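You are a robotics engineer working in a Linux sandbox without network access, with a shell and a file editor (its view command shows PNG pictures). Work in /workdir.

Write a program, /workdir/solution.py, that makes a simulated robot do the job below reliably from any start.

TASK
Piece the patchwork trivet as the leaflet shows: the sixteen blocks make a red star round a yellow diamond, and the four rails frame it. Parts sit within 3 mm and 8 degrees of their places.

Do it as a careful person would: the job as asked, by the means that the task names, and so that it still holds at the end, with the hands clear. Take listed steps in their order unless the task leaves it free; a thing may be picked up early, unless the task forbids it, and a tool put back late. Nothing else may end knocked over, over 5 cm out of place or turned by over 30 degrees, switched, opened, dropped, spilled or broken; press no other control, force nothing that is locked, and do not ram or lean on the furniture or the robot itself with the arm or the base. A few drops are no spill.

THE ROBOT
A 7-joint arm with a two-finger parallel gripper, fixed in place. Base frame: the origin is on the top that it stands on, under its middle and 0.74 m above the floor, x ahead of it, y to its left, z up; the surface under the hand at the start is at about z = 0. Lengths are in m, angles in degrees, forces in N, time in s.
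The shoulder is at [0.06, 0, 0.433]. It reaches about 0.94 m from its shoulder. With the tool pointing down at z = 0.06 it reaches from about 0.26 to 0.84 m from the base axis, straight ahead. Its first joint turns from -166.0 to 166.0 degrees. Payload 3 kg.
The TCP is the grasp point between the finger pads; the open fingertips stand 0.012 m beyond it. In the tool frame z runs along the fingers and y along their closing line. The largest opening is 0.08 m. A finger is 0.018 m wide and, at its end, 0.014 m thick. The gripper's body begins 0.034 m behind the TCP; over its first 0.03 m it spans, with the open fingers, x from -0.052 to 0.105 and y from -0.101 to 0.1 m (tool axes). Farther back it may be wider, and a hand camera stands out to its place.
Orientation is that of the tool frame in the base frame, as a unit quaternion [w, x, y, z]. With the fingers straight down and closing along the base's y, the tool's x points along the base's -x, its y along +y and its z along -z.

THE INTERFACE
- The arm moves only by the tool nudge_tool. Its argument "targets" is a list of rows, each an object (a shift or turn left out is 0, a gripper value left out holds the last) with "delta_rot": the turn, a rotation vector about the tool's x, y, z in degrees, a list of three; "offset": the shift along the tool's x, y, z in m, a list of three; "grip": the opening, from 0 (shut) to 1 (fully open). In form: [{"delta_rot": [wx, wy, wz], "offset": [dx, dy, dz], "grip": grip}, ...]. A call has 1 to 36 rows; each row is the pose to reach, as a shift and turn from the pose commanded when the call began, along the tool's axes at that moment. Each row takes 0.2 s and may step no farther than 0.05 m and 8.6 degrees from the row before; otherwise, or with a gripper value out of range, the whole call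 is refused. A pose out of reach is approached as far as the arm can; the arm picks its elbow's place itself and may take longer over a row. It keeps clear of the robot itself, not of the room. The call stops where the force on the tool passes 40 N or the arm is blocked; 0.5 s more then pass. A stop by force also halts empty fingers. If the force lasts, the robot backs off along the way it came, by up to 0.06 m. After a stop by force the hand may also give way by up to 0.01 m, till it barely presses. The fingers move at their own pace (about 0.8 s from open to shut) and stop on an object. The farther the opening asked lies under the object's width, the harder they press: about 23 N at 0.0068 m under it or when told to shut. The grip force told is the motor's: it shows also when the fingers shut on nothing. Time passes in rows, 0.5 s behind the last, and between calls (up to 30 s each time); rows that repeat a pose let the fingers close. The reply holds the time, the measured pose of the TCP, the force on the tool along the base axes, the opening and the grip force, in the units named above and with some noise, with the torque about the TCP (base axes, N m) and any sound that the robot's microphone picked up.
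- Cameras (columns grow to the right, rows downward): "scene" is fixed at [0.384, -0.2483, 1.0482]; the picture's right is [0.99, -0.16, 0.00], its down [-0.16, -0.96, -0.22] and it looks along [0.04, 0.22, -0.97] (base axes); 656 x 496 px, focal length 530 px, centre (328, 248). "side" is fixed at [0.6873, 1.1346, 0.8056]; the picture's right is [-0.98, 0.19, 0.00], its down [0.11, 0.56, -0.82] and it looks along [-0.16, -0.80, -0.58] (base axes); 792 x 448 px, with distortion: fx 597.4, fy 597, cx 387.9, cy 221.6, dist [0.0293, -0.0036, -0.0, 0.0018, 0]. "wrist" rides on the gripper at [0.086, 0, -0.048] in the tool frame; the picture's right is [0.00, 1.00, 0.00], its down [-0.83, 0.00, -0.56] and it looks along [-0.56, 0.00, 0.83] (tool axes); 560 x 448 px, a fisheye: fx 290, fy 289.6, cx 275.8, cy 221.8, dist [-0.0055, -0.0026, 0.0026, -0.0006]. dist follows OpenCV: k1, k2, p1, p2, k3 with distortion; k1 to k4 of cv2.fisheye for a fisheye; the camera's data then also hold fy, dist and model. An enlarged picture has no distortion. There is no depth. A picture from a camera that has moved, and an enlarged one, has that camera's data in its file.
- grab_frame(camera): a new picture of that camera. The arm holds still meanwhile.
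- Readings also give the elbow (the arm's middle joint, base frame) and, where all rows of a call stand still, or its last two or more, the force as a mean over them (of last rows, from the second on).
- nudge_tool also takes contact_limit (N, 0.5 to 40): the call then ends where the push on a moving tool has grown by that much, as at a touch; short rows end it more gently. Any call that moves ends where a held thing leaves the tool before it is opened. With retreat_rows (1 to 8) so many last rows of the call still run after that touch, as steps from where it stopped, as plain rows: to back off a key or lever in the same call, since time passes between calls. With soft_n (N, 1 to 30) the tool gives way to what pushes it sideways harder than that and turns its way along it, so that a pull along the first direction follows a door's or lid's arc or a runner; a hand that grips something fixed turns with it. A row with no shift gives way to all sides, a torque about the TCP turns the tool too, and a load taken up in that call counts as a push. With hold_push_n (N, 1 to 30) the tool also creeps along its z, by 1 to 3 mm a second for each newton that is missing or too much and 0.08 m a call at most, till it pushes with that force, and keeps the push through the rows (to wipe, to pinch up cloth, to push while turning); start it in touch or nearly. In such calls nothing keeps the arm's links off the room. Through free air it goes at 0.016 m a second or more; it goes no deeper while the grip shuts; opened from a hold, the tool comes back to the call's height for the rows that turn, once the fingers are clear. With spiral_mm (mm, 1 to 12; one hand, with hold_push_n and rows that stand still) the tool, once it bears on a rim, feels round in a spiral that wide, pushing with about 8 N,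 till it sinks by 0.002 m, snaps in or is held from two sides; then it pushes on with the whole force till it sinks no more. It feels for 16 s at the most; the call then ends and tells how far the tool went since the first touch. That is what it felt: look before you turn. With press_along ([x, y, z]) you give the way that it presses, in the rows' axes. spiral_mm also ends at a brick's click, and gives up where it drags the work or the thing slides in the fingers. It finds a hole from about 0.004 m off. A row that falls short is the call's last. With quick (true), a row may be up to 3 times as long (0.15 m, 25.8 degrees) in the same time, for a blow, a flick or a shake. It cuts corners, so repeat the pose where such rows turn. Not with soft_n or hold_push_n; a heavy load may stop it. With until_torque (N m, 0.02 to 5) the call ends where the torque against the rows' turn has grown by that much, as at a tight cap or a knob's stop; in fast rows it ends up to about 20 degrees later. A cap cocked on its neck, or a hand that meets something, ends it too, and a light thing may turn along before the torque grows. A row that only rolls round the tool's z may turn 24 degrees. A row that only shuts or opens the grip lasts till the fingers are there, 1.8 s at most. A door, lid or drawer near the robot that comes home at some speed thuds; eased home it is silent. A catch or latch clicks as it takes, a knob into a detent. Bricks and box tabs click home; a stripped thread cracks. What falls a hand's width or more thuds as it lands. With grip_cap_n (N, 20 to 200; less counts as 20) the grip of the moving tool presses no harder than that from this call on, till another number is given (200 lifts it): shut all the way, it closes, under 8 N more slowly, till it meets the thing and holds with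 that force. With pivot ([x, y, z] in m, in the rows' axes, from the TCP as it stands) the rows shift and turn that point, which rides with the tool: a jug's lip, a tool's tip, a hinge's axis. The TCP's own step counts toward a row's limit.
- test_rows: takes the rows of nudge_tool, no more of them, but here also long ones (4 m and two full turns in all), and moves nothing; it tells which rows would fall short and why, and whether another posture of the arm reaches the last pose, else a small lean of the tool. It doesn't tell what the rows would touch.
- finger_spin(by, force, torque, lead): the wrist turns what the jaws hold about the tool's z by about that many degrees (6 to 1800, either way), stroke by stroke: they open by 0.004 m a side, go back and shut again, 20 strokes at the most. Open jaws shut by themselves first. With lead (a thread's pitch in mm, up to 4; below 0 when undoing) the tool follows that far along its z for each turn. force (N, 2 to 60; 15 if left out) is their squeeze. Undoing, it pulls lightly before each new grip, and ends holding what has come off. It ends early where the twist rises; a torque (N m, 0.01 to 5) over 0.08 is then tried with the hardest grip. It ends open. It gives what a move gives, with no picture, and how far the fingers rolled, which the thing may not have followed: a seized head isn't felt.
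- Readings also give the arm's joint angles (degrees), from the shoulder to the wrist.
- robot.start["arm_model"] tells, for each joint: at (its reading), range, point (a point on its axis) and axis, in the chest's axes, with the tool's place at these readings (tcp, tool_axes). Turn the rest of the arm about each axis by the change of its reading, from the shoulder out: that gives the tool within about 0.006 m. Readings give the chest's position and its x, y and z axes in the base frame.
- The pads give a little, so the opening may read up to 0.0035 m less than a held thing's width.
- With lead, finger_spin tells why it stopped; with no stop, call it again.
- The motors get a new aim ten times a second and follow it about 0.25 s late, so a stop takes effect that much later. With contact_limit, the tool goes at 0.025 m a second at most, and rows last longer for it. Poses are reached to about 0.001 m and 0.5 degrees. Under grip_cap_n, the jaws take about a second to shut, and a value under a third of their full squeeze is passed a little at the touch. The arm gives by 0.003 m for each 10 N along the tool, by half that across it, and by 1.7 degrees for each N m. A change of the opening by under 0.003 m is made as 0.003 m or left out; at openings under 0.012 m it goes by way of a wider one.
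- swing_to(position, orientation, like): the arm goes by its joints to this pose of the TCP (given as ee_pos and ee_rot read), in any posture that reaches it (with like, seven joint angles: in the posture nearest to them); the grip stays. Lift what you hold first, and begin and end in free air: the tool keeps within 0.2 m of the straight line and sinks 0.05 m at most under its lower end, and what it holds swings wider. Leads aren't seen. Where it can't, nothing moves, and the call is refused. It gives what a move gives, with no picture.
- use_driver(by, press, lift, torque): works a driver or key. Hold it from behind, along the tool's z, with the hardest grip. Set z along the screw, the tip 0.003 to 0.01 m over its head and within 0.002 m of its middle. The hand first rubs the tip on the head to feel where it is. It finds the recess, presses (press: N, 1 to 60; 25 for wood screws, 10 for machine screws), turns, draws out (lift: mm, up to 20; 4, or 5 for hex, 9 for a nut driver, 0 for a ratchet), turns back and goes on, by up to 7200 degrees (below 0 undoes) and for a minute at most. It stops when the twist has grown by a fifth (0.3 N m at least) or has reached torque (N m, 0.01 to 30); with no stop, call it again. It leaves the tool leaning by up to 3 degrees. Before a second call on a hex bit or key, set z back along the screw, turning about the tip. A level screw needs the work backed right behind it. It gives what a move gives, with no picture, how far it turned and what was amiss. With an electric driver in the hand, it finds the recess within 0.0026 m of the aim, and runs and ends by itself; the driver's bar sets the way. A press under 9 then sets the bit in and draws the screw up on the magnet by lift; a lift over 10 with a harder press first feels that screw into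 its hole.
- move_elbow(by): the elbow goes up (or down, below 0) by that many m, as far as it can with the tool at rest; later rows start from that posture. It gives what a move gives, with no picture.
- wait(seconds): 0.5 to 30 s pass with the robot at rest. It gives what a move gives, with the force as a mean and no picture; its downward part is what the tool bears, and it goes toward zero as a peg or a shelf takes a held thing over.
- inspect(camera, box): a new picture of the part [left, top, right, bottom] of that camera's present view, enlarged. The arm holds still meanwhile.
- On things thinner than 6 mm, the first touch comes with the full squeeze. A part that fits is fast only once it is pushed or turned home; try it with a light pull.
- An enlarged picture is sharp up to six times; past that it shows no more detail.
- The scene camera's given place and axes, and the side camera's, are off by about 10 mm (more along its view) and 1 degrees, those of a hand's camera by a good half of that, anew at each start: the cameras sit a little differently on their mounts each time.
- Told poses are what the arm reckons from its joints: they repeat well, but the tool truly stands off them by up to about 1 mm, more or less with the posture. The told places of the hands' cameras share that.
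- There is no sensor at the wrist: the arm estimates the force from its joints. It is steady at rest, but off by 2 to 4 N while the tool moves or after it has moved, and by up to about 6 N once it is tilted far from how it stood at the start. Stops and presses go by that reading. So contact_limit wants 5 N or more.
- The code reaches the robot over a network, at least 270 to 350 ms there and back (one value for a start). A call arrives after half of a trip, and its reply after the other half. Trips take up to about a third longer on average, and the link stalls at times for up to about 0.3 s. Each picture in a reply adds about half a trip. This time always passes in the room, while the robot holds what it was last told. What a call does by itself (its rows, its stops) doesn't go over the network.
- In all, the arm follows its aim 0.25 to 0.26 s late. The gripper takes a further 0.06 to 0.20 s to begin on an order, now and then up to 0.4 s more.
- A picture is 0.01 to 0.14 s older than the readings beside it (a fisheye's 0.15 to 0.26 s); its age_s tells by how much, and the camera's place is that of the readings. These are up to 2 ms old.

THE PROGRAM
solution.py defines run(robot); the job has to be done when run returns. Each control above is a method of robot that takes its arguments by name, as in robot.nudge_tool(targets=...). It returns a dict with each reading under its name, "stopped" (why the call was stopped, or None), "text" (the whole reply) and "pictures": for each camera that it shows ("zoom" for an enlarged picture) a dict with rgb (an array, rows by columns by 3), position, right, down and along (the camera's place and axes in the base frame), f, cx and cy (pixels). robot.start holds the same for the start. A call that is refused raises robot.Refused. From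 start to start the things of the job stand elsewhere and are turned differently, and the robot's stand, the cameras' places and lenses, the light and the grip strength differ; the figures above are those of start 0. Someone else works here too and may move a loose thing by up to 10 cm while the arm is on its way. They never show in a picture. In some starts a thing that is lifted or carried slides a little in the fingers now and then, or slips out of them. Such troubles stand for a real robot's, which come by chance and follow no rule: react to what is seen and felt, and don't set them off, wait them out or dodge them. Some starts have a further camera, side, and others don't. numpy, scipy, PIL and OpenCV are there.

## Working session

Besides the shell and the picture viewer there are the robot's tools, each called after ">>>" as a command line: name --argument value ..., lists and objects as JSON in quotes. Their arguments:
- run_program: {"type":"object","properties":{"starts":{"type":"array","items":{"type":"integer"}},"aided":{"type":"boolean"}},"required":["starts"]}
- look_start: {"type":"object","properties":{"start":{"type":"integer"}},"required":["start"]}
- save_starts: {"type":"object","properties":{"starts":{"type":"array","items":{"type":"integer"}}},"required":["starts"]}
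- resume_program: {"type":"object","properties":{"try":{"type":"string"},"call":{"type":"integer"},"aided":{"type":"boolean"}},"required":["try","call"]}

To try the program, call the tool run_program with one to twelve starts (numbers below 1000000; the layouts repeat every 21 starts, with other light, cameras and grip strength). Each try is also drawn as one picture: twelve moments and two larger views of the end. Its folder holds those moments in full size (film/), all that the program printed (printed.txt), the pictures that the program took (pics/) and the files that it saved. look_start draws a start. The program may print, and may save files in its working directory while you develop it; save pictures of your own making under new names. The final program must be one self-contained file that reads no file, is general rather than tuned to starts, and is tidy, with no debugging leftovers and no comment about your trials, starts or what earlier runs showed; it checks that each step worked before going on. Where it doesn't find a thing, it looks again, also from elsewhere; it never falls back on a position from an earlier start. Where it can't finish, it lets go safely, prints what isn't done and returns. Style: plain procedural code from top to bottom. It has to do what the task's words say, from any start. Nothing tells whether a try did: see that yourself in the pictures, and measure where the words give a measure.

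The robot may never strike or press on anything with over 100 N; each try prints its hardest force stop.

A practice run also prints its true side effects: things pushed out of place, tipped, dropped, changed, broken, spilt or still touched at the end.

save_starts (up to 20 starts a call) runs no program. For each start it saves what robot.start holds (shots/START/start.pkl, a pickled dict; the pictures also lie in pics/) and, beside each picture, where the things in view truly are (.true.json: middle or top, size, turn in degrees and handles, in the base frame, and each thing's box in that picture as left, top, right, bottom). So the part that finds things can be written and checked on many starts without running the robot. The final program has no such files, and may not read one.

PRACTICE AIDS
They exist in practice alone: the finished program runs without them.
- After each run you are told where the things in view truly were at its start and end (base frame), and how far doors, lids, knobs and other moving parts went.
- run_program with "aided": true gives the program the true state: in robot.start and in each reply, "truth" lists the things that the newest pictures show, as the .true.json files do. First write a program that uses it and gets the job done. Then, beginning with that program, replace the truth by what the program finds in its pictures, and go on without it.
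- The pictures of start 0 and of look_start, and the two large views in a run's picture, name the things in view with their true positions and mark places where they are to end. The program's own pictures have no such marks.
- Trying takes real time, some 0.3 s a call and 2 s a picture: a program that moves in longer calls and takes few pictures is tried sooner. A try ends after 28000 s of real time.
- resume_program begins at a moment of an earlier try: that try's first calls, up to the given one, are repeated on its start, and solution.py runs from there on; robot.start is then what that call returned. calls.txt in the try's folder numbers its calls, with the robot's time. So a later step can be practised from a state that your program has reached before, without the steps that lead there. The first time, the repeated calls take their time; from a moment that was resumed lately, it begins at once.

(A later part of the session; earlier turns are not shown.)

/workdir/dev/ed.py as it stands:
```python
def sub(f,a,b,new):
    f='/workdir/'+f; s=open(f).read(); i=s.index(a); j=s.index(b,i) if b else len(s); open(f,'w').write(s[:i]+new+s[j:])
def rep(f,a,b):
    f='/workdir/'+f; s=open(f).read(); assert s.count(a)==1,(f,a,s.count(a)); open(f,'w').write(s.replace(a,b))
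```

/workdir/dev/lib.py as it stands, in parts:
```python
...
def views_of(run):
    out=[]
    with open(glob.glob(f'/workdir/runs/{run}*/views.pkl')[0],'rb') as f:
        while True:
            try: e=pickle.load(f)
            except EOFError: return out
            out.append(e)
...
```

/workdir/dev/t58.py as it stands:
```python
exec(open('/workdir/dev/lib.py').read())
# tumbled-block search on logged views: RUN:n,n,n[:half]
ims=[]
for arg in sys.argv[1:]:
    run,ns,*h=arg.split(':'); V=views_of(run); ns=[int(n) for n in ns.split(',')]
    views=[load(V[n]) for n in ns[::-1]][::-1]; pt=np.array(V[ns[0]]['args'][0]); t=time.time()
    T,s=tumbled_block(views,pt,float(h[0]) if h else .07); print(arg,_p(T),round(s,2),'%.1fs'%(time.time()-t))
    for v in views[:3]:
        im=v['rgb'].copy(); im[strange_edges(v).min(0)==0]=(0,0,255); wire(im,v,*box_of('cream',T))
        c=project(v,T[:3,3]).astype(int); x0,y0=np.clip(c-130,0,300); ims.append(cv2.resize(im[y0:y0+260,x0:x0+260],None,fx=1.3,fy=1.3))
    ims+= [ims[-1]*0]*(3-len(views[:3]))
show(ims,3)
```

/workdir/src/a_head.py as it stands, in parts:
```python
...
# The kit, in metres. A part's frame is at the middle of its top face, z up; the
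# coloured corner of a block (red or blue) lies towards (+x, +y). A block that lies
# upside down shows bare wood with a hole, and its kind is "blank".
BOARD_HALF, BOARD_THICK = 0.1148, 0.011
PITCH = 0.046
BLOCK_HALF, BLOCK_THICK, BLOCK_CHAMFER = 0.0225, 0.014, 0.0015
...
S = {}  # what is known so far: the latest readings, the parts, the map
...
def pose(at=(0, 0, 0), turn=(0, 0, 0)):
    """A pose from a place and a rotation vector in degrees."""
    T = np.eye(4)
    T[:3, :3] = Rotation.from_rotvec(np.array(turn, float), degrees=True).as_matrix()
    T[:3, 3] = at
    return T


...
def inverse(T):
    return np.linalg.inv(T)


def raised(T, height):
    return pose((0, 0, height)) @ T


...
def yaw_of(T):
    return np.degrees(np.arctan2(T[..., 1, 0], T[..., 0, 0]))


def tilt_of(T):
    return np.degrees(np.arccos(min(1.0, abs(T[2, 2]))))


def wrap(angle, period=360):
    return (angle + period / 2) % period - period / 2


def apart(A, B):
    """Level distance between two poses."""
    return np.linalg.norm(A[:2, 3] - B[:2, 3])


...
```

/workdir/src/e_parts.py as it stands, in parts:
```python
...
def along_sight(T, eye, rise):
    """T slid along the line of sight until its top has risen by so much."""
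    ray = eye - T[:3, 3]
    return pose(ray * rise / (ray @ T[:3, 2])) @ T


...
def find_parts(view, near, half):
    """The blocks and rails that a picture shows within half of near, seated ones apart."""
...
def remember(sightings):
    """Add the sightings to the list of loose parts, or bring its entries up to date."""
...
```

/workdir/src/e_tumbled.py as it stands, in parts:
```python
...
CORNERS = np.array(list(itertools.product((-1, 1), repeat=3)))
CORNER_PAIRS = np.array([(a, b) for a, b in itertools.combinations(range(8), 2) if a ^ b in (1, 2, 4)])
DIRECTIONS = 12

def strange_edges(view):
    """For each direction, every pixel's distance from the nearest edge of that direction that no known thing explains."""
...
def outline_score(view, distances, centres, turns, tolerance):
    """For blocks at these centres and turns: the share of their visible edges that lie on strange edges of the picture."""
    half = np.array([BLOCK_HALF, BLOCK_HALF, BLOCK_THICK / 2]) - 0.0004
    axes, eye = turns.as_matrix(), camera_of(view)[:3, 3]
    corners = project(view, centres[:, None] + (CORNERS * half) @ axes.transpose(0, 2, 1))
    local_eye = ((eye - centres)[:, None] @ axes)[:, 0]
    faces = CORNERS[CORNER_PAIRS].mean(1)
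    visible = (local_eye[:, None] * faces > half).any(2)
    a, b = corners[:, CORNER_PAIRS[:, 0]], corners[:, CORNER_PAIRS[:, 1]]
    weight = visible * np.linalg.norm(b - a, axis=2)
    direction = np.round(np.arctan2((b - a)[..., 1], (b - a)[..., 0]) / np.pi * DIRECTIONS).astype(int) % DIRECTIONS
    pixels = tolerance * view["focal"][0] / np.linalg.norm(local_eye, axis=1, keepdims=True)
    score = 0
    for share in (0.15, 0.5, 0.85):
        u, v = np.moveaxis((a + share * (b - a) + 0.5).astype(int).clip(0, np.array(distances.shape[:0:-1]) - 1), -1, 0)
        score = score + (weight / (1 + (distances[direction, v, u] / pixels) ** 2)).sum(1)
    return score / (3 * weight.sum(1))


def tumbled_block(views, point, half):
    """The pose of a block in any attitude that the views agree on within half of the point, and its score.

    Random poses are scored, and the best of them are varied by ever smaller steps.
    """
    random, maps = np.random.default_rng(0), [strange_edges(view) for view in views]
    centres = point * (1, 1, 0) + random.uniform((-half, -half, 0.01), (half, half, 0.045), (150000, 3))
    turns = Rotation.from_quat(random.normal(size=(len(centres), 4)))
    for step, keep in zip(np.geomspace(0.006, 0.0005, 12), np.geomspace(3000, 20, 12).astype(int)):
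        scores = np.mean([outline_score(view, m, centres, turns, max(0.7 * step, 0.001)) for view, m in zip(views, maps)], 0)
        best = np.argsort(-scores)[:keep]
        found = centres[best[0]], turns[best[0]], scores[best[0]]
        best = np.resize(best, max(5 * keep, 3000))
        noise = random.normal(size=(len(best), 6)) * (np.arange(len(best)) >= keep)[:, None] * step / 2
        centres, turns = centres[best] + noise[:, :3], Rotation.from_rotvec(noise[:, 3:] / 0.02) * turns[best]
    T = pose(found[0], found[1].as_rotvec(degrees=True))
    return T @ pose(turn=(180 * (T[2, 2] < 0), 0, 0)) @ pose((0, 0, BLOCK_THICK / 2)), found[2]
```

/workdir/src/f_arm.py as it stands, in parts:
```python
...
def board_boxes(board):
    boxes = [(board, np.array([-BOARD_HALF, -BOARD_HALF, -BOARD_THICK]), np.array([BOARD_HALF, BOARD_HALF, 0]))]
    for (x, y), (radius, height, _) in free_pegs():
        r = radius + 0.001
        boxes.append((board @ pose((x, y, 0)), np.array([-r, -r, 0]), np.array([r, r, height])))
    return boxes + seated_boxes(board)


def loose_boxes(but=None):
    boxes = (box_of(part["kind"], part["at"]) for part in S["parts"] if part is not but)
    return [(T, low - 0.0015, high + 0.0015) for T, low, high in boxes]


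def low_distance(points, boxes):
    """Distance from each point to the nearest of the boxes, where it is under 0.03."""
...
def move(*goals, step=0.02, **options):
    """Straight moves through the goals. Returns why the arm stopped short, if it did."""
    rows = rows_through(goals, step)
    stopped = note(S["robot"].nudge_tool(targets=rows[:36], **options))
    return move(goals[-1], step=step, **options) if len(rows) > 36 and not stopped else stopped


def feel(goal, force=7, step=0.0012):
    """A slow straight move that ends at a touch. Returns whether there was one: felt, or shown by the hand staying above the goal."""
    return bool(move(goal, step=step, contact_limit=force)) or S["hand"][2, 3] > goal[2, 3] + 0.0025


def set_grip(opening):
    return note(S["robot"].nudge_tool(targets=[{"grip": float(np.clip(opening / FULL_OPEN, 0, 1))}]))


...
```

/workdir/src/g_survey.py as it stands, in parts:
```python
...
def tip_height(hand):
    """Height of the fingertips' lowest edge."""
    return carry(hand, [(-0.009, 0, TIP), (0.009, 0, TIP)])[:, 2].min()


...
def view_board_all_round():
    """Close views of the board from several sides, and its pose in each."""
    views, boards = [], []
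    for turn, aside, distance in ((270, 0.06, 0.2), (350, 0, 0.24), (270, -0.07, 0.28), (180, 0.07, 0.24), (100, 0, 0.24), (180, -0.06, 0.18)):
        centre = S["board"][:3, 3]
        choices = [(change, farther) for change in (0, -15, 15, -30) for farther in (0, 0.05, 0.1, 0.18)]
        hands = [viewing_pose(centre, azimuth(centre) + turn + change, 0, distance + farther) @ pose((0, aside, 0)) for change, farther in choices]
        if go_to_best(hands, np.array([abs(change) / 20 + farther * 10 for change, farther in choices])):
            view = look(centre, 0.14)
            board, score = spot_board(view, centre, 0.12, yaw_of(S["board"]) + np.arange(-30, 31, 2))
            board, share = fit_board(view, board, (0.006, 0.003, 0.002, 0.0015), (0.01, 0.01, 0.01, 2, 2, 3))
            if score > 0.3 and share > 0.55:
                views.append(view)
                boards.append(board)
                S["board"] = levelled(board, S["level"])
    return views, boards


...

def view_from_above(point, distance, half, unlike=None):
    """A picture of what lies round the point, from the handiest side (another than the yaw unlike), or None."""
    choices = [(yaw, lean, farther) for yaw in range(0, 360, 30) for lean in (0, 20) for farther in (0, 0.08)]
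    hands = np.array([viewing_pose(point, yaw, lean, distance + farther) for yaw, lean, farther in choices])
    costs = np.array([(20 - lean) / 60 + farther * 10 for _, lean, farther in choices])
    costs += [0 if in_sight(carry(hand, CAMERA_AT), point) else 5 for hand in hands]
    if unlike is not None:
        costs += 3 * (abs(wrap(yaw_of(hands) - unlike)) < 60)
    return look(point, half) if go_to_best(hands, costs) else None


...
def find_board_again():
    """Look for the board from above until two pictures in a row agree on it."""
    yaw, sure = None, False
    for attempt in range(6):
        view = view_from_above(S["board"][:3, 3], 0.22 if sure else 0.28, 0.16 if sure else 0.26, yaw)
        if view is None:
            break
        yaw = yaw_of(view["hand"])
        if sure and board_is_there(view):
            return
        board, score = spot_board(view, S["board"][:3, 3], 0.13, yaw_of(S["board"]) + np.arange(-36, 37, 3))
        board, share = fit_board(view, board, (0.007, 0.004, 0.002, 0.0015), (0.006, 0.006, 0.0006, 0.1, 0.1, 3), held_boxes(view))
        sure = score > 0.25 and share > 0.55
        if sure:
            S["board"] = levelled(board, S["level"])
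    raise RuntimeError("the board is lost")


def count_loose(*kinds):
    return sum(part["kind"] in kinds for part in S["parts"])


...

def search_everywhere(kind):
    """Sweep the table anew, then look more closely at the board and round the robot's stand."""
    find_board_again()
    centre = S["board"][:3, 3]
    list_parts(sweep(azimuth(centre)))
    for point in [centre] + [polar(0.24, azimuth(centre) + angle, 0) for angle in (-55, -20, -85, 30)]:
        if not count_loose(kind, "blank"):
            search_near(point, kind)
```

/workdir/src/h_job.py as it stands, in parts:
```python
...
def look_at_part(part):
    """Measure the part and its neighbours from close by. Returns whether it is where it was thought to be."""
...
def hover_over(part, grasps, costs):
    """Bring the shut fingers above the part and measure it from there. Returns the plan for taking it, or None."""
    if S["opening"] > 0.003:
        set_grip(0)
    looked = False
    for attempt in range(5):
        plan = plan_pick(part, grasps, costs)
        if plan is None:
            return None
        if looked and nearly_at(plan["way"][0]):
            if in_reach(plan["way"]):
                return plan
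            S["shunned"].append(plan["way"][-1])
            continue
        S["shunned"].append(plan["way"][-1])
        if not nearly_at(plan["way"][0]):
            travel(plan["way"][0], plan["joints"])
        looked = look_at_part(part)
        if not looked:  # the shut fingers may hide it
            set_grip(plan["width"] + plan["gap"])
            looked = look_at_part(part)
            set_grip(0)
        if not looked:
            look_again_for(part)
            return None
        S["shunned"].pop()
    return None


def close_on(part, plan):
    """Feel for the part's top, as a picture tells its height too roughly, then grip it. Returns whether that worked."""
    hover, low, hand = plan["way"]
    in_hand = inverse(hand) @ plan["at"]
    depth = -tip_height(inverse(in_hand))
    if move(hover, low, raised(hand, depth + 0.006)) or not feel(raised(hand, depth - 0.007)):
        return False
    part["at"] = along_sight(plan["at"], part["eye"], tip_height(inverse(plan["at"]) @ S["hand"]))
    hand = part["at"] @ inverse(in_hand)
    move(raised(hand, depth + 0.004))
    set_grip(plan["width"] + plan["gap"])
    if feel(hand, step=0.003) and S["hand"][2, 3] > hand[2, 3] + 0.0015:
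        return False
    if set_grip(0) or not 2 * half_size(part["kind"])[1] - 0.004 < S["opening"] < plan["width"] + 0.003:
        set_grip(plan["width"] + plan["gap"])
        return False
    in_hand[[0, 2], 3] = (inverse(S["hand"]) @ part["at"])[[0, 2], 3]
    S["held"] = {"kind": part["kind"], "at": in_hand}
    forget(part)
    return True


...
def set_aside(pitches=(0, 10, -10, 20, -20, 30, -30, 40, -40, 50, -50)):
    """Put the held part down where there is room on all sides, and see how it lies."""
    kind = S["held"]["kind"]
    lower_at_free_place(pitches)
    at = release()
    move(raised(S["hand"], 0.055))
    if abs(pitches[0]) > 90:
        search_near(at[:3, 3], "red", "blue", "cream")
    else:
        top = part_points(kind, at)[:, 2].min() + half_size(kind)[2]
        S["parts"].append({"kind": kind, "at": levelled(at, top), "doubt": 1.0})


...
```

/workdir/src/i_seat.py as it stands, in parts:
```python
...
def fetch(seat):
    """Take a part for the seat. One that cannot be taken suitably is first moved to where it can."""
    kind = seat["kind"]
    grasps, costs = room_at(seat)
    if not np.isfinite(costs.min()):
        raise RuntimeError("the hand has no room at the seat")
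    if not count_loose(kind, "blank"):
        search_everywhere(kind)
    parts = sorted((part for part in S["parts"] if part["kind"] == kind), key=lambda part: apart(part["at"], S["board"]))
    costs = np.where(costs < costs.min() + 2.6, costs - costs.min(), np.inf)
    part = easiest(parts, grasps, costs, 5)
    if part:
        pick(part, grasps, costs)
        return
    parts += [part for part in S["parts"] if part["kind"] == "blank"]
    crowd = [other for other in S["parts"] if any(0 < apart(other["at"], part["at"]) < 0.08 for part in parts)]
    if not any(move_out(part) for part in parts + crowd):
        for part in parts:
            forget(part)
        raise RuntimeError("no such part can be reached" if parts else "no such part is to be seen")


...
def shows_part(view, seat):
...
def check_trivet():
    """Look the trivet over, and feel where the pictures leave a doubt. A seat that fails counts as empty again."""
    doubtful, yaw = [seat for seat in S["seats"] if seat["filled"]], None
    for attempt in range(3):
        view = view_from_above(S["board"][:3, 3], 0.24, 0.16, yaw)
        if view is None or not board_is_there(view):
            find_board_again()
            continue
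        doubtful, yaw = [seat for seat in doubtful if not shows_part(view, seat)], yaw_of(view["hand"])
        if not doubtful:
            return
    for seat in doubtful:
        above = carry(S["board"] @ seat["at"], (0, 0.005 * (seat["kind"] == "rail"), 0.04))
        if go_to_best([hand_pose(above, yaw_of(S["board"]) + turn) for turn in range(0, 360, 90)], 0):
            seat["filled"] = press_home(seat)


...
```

View /workdir/tmp/a.png

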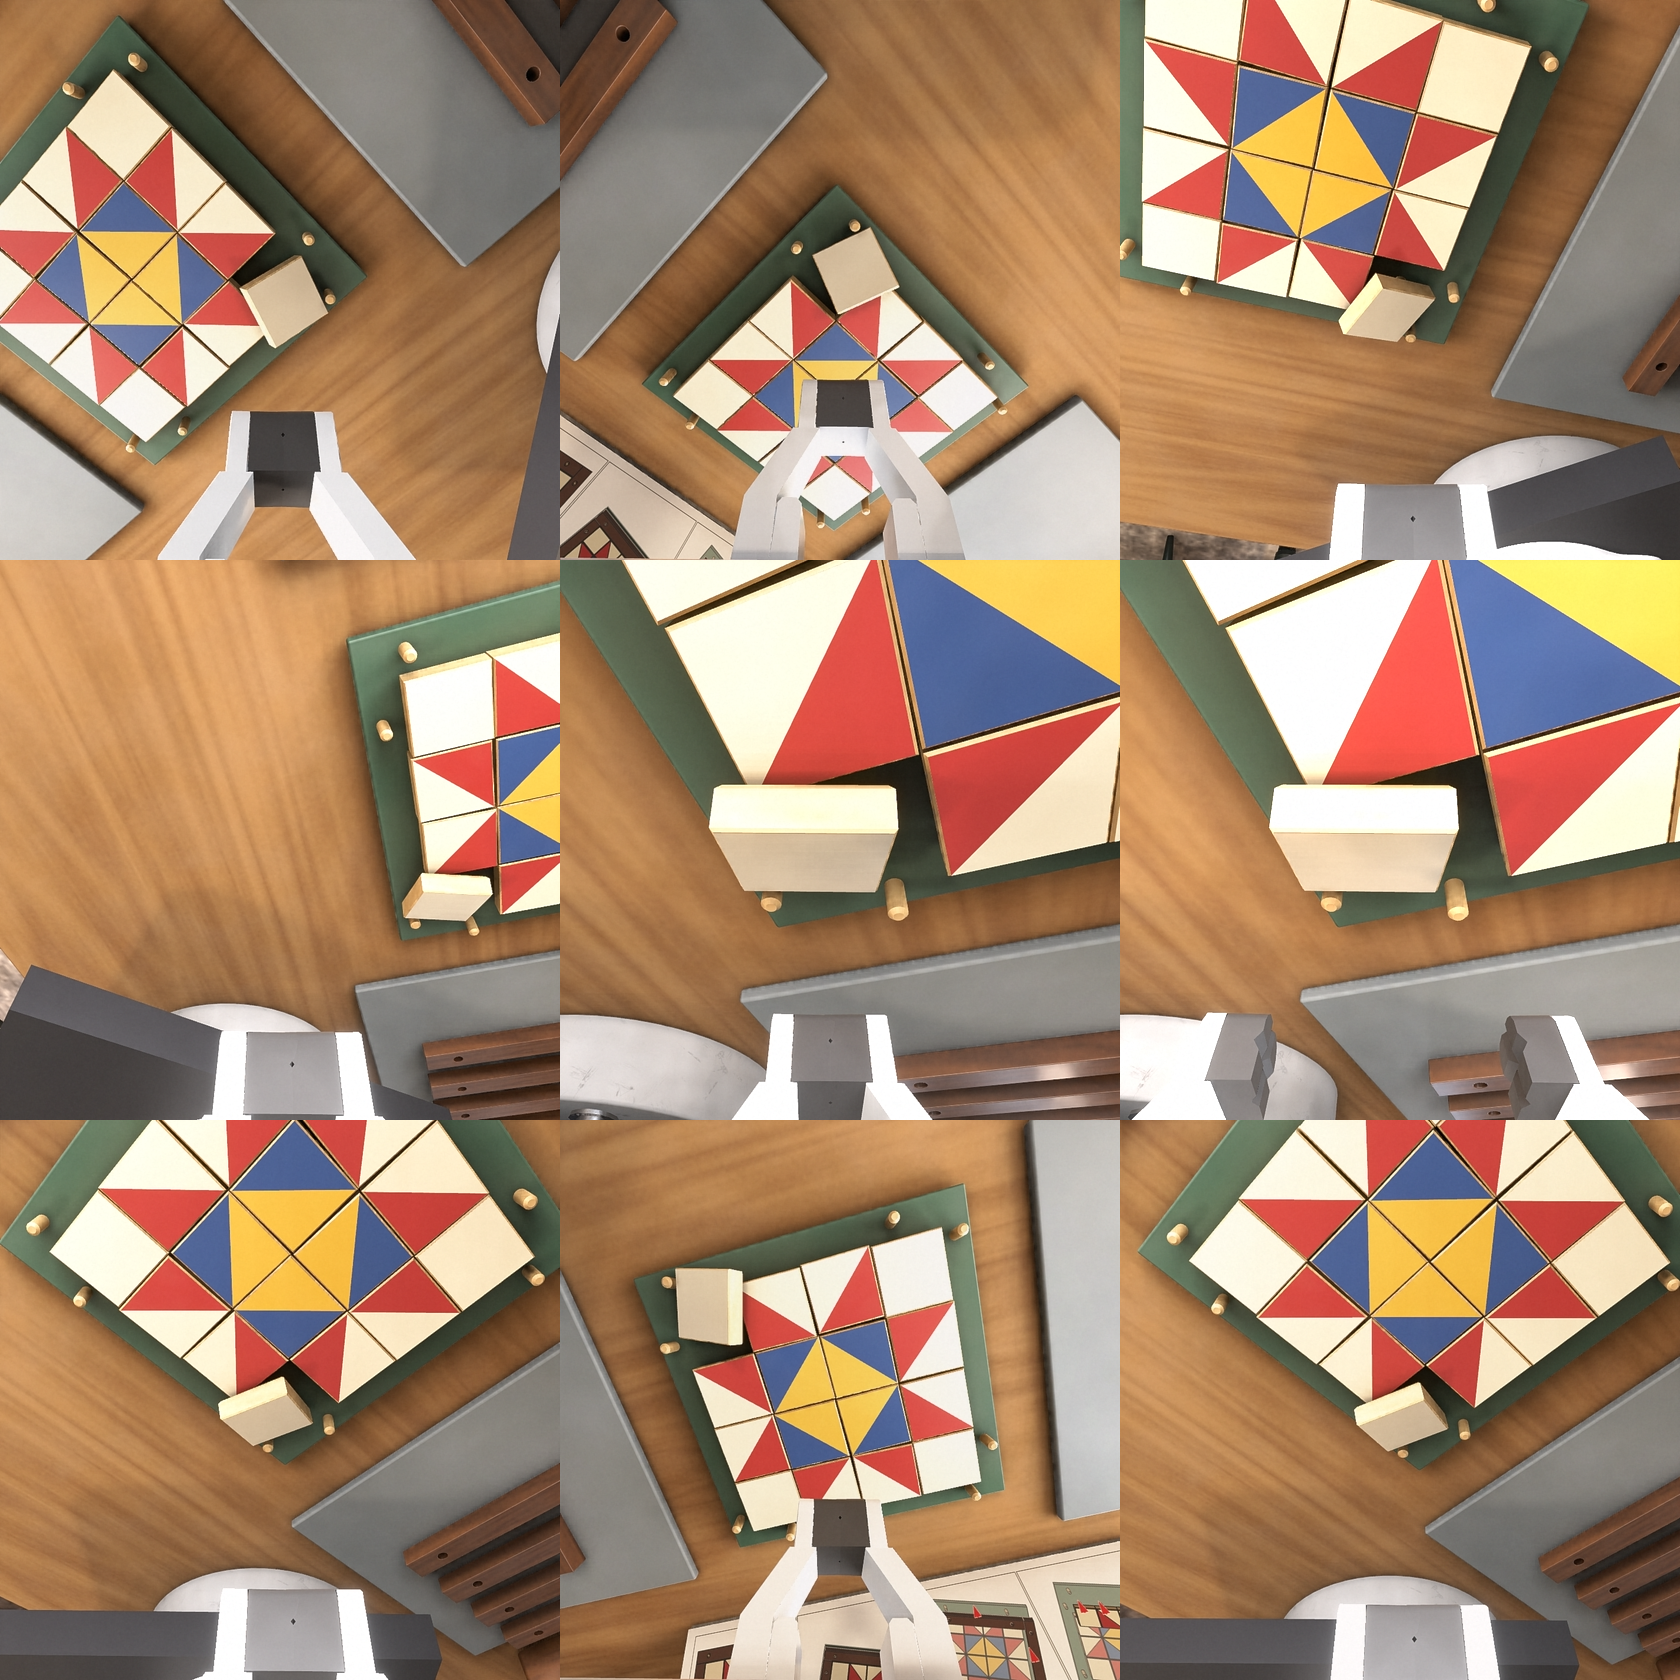

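```bash
cd /workdir && python - <<'E'
exec(open('/workdir/dev/lib.py').read())
import os
for d in sorted(glob.glob('runs/02[013]_*')):
    V=views_of(os.path.basename(d)); out=[]
    for n in range(len(V)-2):
        if all(V[n+k]['by']=='view_from_above' and np.allclose(V[n+k]['args'][0],V[n]['args'][0]) for k in range(3)): out.append(n)
    print(d,out)
E
python dev/t58.py 023_start35:97,98,99 023_start35:119,120,121 023_start35:122,123,124:0.14 023_start29:55,56,57 | cat
```

```text
runs/020_start41 []
runs/020_start49 []
runs/021_start23 []
runs/021_start26 []
runs/021_start32 []
runs/021_start41 []
runs/023_start29 [55]
runs/023_start35 [97, 116, 119, 122, 125, 131, 154]
runs/023_start40 []
runs/023_start46 []
runs/023_start47 []
023_start35:97,98,99 (296.9 -10.9 33.6 y115.6 t25.8) 0.69 1.8s
023_start35:119,120,121 (195.3 -263.3 16.0 y140.6 t89.1) 0.44 1.7s
023_start35:122,123,124:0.14 (297.5 -10.5 33.9 y-153.9 t25.4) 0.55 1.8s
023_start29:55,56,57 (288.2 -105.7 12.8 y-17.8 t59.0) 0.57 1.8s
```

View /workdir/tmp/a.png

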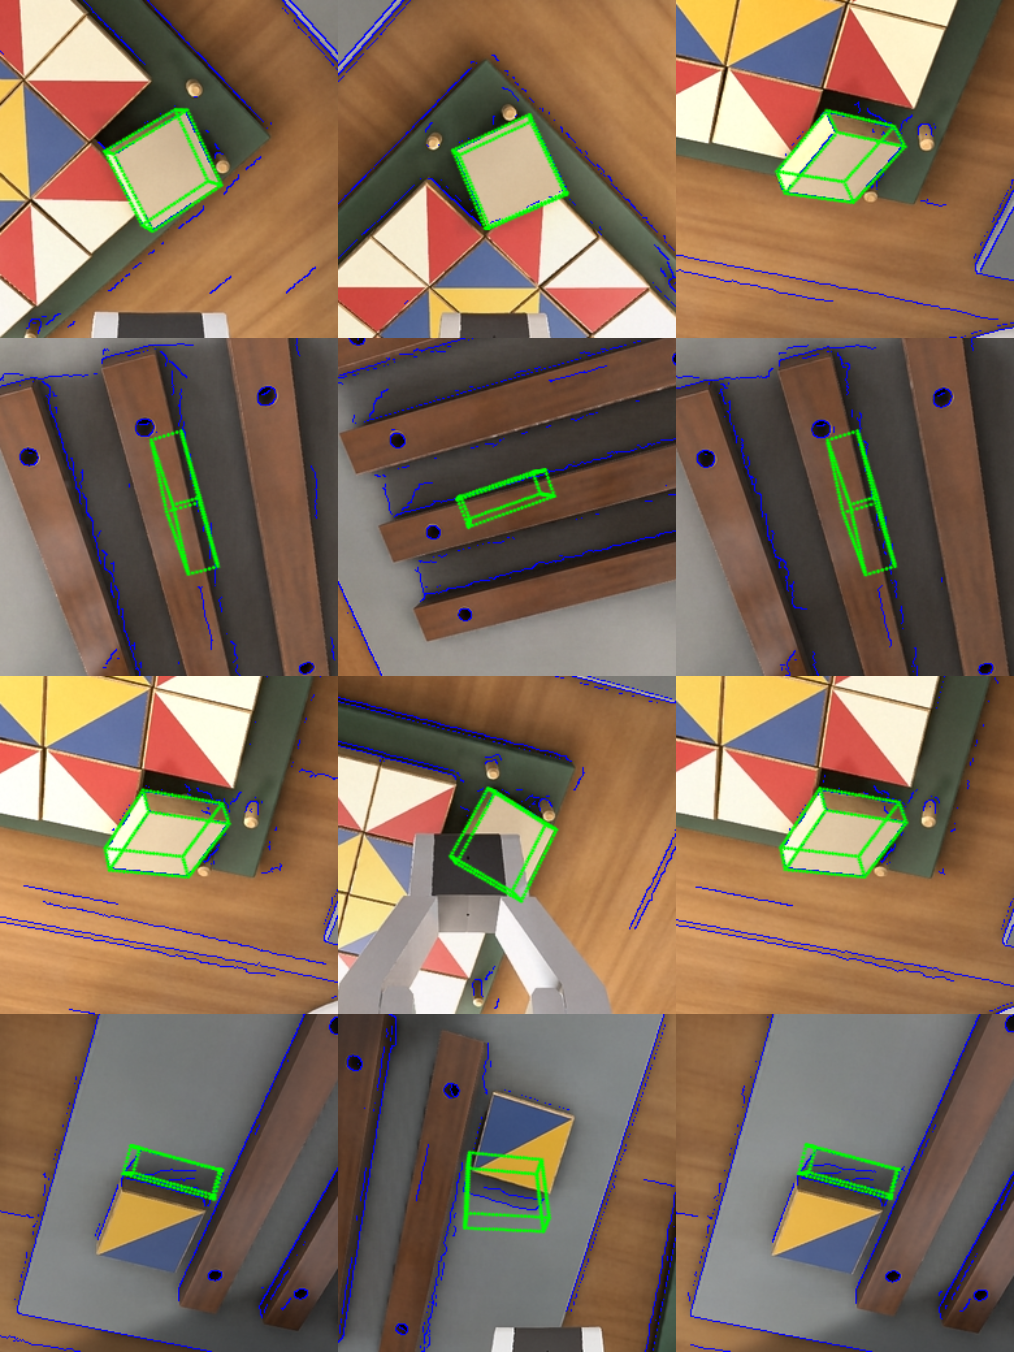

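```bash
cd /workdir && python - <<'E'
exec(open('/workdir/dev/ed.py').read())
sub('src/e_tumbled.py','def tumbled_block(',None,'''def tumbled_block(views, point):
    """The pose of the block, in any attitude, that the views best agree on near the point; None if they show none.

    Random poses are scored, and the best of them are varied by ever smaller steps.
    """
    random, maps = np.random.default_rng(0), [strange_edges(view) for view in views]
    boxes = board_boxes(S["board"]) + loose_boxes()
    centres = point * (1, 1, 0) + random.uniform((-0.13, -0.13, 0.007), (0.13, 0.13, 0.05), (300000, 3))
    turns = Rotation.from_quat(random.normal(size=(len(centres), 4)))
    for step, keep in zip(np.geomspace(0.006, 0.0005, 12), np.geomspace(3000, 20, 12).astype(int)):
        lowest = centres[:, 2] - np.abs(turns.as_matrix()[:, 2]) @ BLOCK_EXTENT
        possible = np.flatnonzero((lowest > -0.002 - step) & (lowest < 0.03) & (low_distance(centres, boxes) > 0.004 - step))
        centres, turns = centres[possible], turns[possible]
        scores = sum(outline_score(view, edges, centres, turns, max(0.7 * step, 0.001)) for view, edges in zip(views, maps)) / len(views)
        best = np.argsort(-scores)[:keep]
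        T, score = pose(centres[best[0]], turns[best[0]].as_rotvec(degrees=True)), scores[best[0]]
        best = np.resize(best, max(5 * keep, 3000))
        noise = random.normal(size=(len(best), 6)) * (np.arange(len(best)) >= keep)[:, None] * step / 2
        centres, turns = centres[best] + noise[:, :3], Rotation.from_rotvec(noise[:, 3:] / 0.02) * turns[best]
    S["dev"] = score
    return T @ pose(turn=(180 * (T[2, 2] < 0), 0, 0)) @ pose((0, 0, BLOCK_THICK / 2)) if score > 0.5 else None


''')
rep('src/e_tumbled.py','''    half = np.array([BLOCK_HALF, BLOCK_HALF, BLOCK_THICK / 2]) - 0.0004
''','')
rep('src/e_tumbled.py','(CORNERS * half)','(CORNERS * BLOCK_EXTENT)')
rep('src/e_tumbled.py','* faces > half)','* faces > BLOCK_EXTENT)')
rep('src/e_tumbled.py','DIRECTIONS = 12','BLOCK_EXTENT = np.array([BLOCK_HALF, BLOCK_HALF, BLOCK_THICK / 2]) - 0.0004  # to the middle of the chamfers\nDIRECTIONS = 12')
rep('src/g_survey.py','''def view_from_above(point, distance, half, unlike=None):
    """A picture of what lies round the point, from the handiest side (another than the yaw unlike), or None."""''','''def view_from_above(point, distance, half, earlier):
    """A picture of what lies round the point, from the handiest side that the earlier views were not taken from; or None."""''')
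rep('src/g_survey.py','''    if unlike is not None:
        costs += 3 * (abs(wrap(yaw_of(hands) - unlike)) < 60)
''','''    for view in earlier:
        costs += 3 * (abs(wrap(yaw_of(hands) - yaw_of(view["hand"]))) < 50)
''')
rep('src/g_survey.py','''    yaw, sure = None, False''','''    last, sure = [], False''')
rep('src/g_survey.py','0.16 if sure else 0.26, yaw)','0.16 if sure else 0.26, last)')
rep('src/g_survey.py','''        yaw = yaw_of(view["hand"])
        if sure and''','''        last = [view]
        if sure and''')
sub('src/g_survey.py','def count_loose(','def search_everywhere','''def any_loose(kind):
    """Whether a loose part is known that is of this kind, or may be."""
    return any(part["kind"] in (kind, *UNNAMED) for part in S["parts"])


def search_near(point, kind):
    """Look round a point from three sides, for a part of this kind above all."""
    point = np.array([point[0], point[1], S["level"]])
    views = []
    for distance in (0.26, 0.22, 0.28):
        view = view_from_above(point, distance, 0.24 if kind == "rail" else 0.17, views)
        views += [view] if view else []
    sightings = [part for view in views for part in find_parts(view, point, 0.2)]
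    at = tumbled_block(views, point) if kind != "rail" and len(views) > 1 else None
    if at is not None:
        others = [part for part in sightings if apart(part["at"], at) > 0.025]
        if tilt_of(at) > 10 or len(others) == len(sightings):
            sightings = others + [{"kind": "tumbled", "at": at, "doubt": 0.0}]
    remember(sightings)


''')
rep('src/g_survey.py','if not count_loose(kind, "blank"):','if not any_loose(kind):')
rep('src/i_seat.py','if not count_loose(kind, "blank"):','if not any_loose(kind):')
rep('src/i_seat.py','''if part["kind"] == "blank"]
    crowd''','''if part["kind"] in UNNAMED]
    crowd''')
rep('src/i_seat.py','''    doubtful, yaw = [seat for seat in S["seats"] if seat["filled"]], None''','''    doubtful, views = [seat for seat in S["seats"] if seat["filled"]], []''')
rep('src/i_seat.py','0.24, 0.16, yaw)','0.24, 0.16, views)')
rep('src/i_seat.py','''        doubtful, yaw = [seat for seat in doubtful if not shows_part(view, seat)], yaw_of(view["hand"])
''','''        views.append(view)
        doubtful = [seat for seat in doubtful if not shows_part(view, seat)]
''')
rep('src/a_head.py','''# coloured corner of a block (red or blue) lies towards (+x, +y). A block that lies
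# upside down shows bare wood with a hole, and its kind is "blank".
''','''# coloured corner of a block (red or blue) lies towards (+x, +y). A block that lies
# upside down shows bare wood with a hole and is "blank"; one that leans is "tumbled".
UNNAMED = ("blank", "tumbled")
''')
rep('src/h_job.py','''        looked = look_at_part(part)
        if not looked:  # the shut''','''        looked = part["kind"] == "tumbled" or look_at_part(part)
        if not looked:  # the shut''')
sub('src/h_job.py','def close_on(part, plan):','''    if set_grip(0) or not 2 *''','''def feel_top(part, plan):
    """Correct the part's pose by a touch on its top, as a picture tells its height too roughly. Returns whether it was felt."""
    hover, low, hand = plan["way"]
    depth = -tip_height(inverse(plan["at"]) @ hand)
    if move(hover, low, raised(hand, depth + 0.006)) or not feel(raised(hand, depth - 0.008)):
        return False
    part["at"] = along_sight(plan["at"], part["eye"], tip_height(inverse(plan["at"]) @ S["hand"]))
    move(part["at"] @ inverse(plan["at"]) @ raised(hand, depth + 0.004))
    return True


def close_on(part, plan):
    """Go down from above the part and grip it. Returns whether that worked."""
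    in_hand = inverse(plan["way"][-1]) @ plan["at"]
    if part["kind"] != "tumbled" and not feel_top(part, plan):
        return False
    hand = part["at"] @ inverse(in_hand)
    set_grip(plan["width"] + plan["gap"])
    if part["kind"] == "tumbled" and move(*plan["way"][:2], contact_limit=10):
        return False
    if feel(hand, step=0.003) and S["hand"][2, 3] > hand[2, 3] + 0.0015:
        return False
''')
rep('src/h_job.py','''    if abs(pitches[0]) > 90:
        search_near(at[:3, 3], "red", "blue", "cream")''','''    if kind in UNNAMED:
        set_grip(0)
        search_near(at[:3, 3], kind)''')
E
grep -n "count_loose\|unlike\|search_near" src/*.py; sed -i "s/T,s=tumbled_block(views,pt,float(h\[0\]) if h else .07); print(arg,_p(T),round(s,2)/T=tumbled_block(views,pt); s=S['dev']; T=np.eye(4) if T is None else T; print(arg,_p(T),round(s,2)/" dev/t58.py; python dev/t58.py 023_start35:{97,98,99} 2>/dev/null | head -0; python dev/t58.py 023_start35:97,98,99 023_start35:116,117,118 023_start35:119,120,121 023_start35:122,123,124 023_start35:125,126,127 023_start35:154,155,156 023_start29:55,56,57
```

```text
src/g_survey.py:185:def search_near(point, kind):
src/g_survey.py:208:            search_near(point, kind)
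src/h_job.py:84:    search_near(part["at"][:3, 3], part["kind"])
src/h_job.py:263:        search_near(at[:3, 3], kind)
src/i_seat.py:242:        search_near(where, lost["kind"])
src/i_seat.py:261:    search_near((S["board"] @ seat["at"])[:3, 3], seat["kind"])
023_start35:97,98,99 (296.8 -10.6 32.5 y-64.2 t24.9) 0.68 2.8s
023_start35:116,117,118 (296.8 -10.9 32.7 y-63.2 t25.1) 0.73 2.7s
023_start35:119,120,121 (87.5 -118.2 29.0 y-137.0 t42.1) 0.51 2.7s
023_start35:122,123,124 (297.5 -10.4 33.8 y-63.7 t24.9) 0.55 2.7s
023_start35:125,126,127 (29.8 -313.5 29.3 y-49.9 t80.1) 0.59 2.9s
023_start35:154,155,156 (296.9 -10.0 33.5 y-63.2 t24.4) 0.67 3.0s
023_start29:55,56,57 (304.1 -111.3 37.9 y-26.3 t59.2) 0.56 2.7s
```

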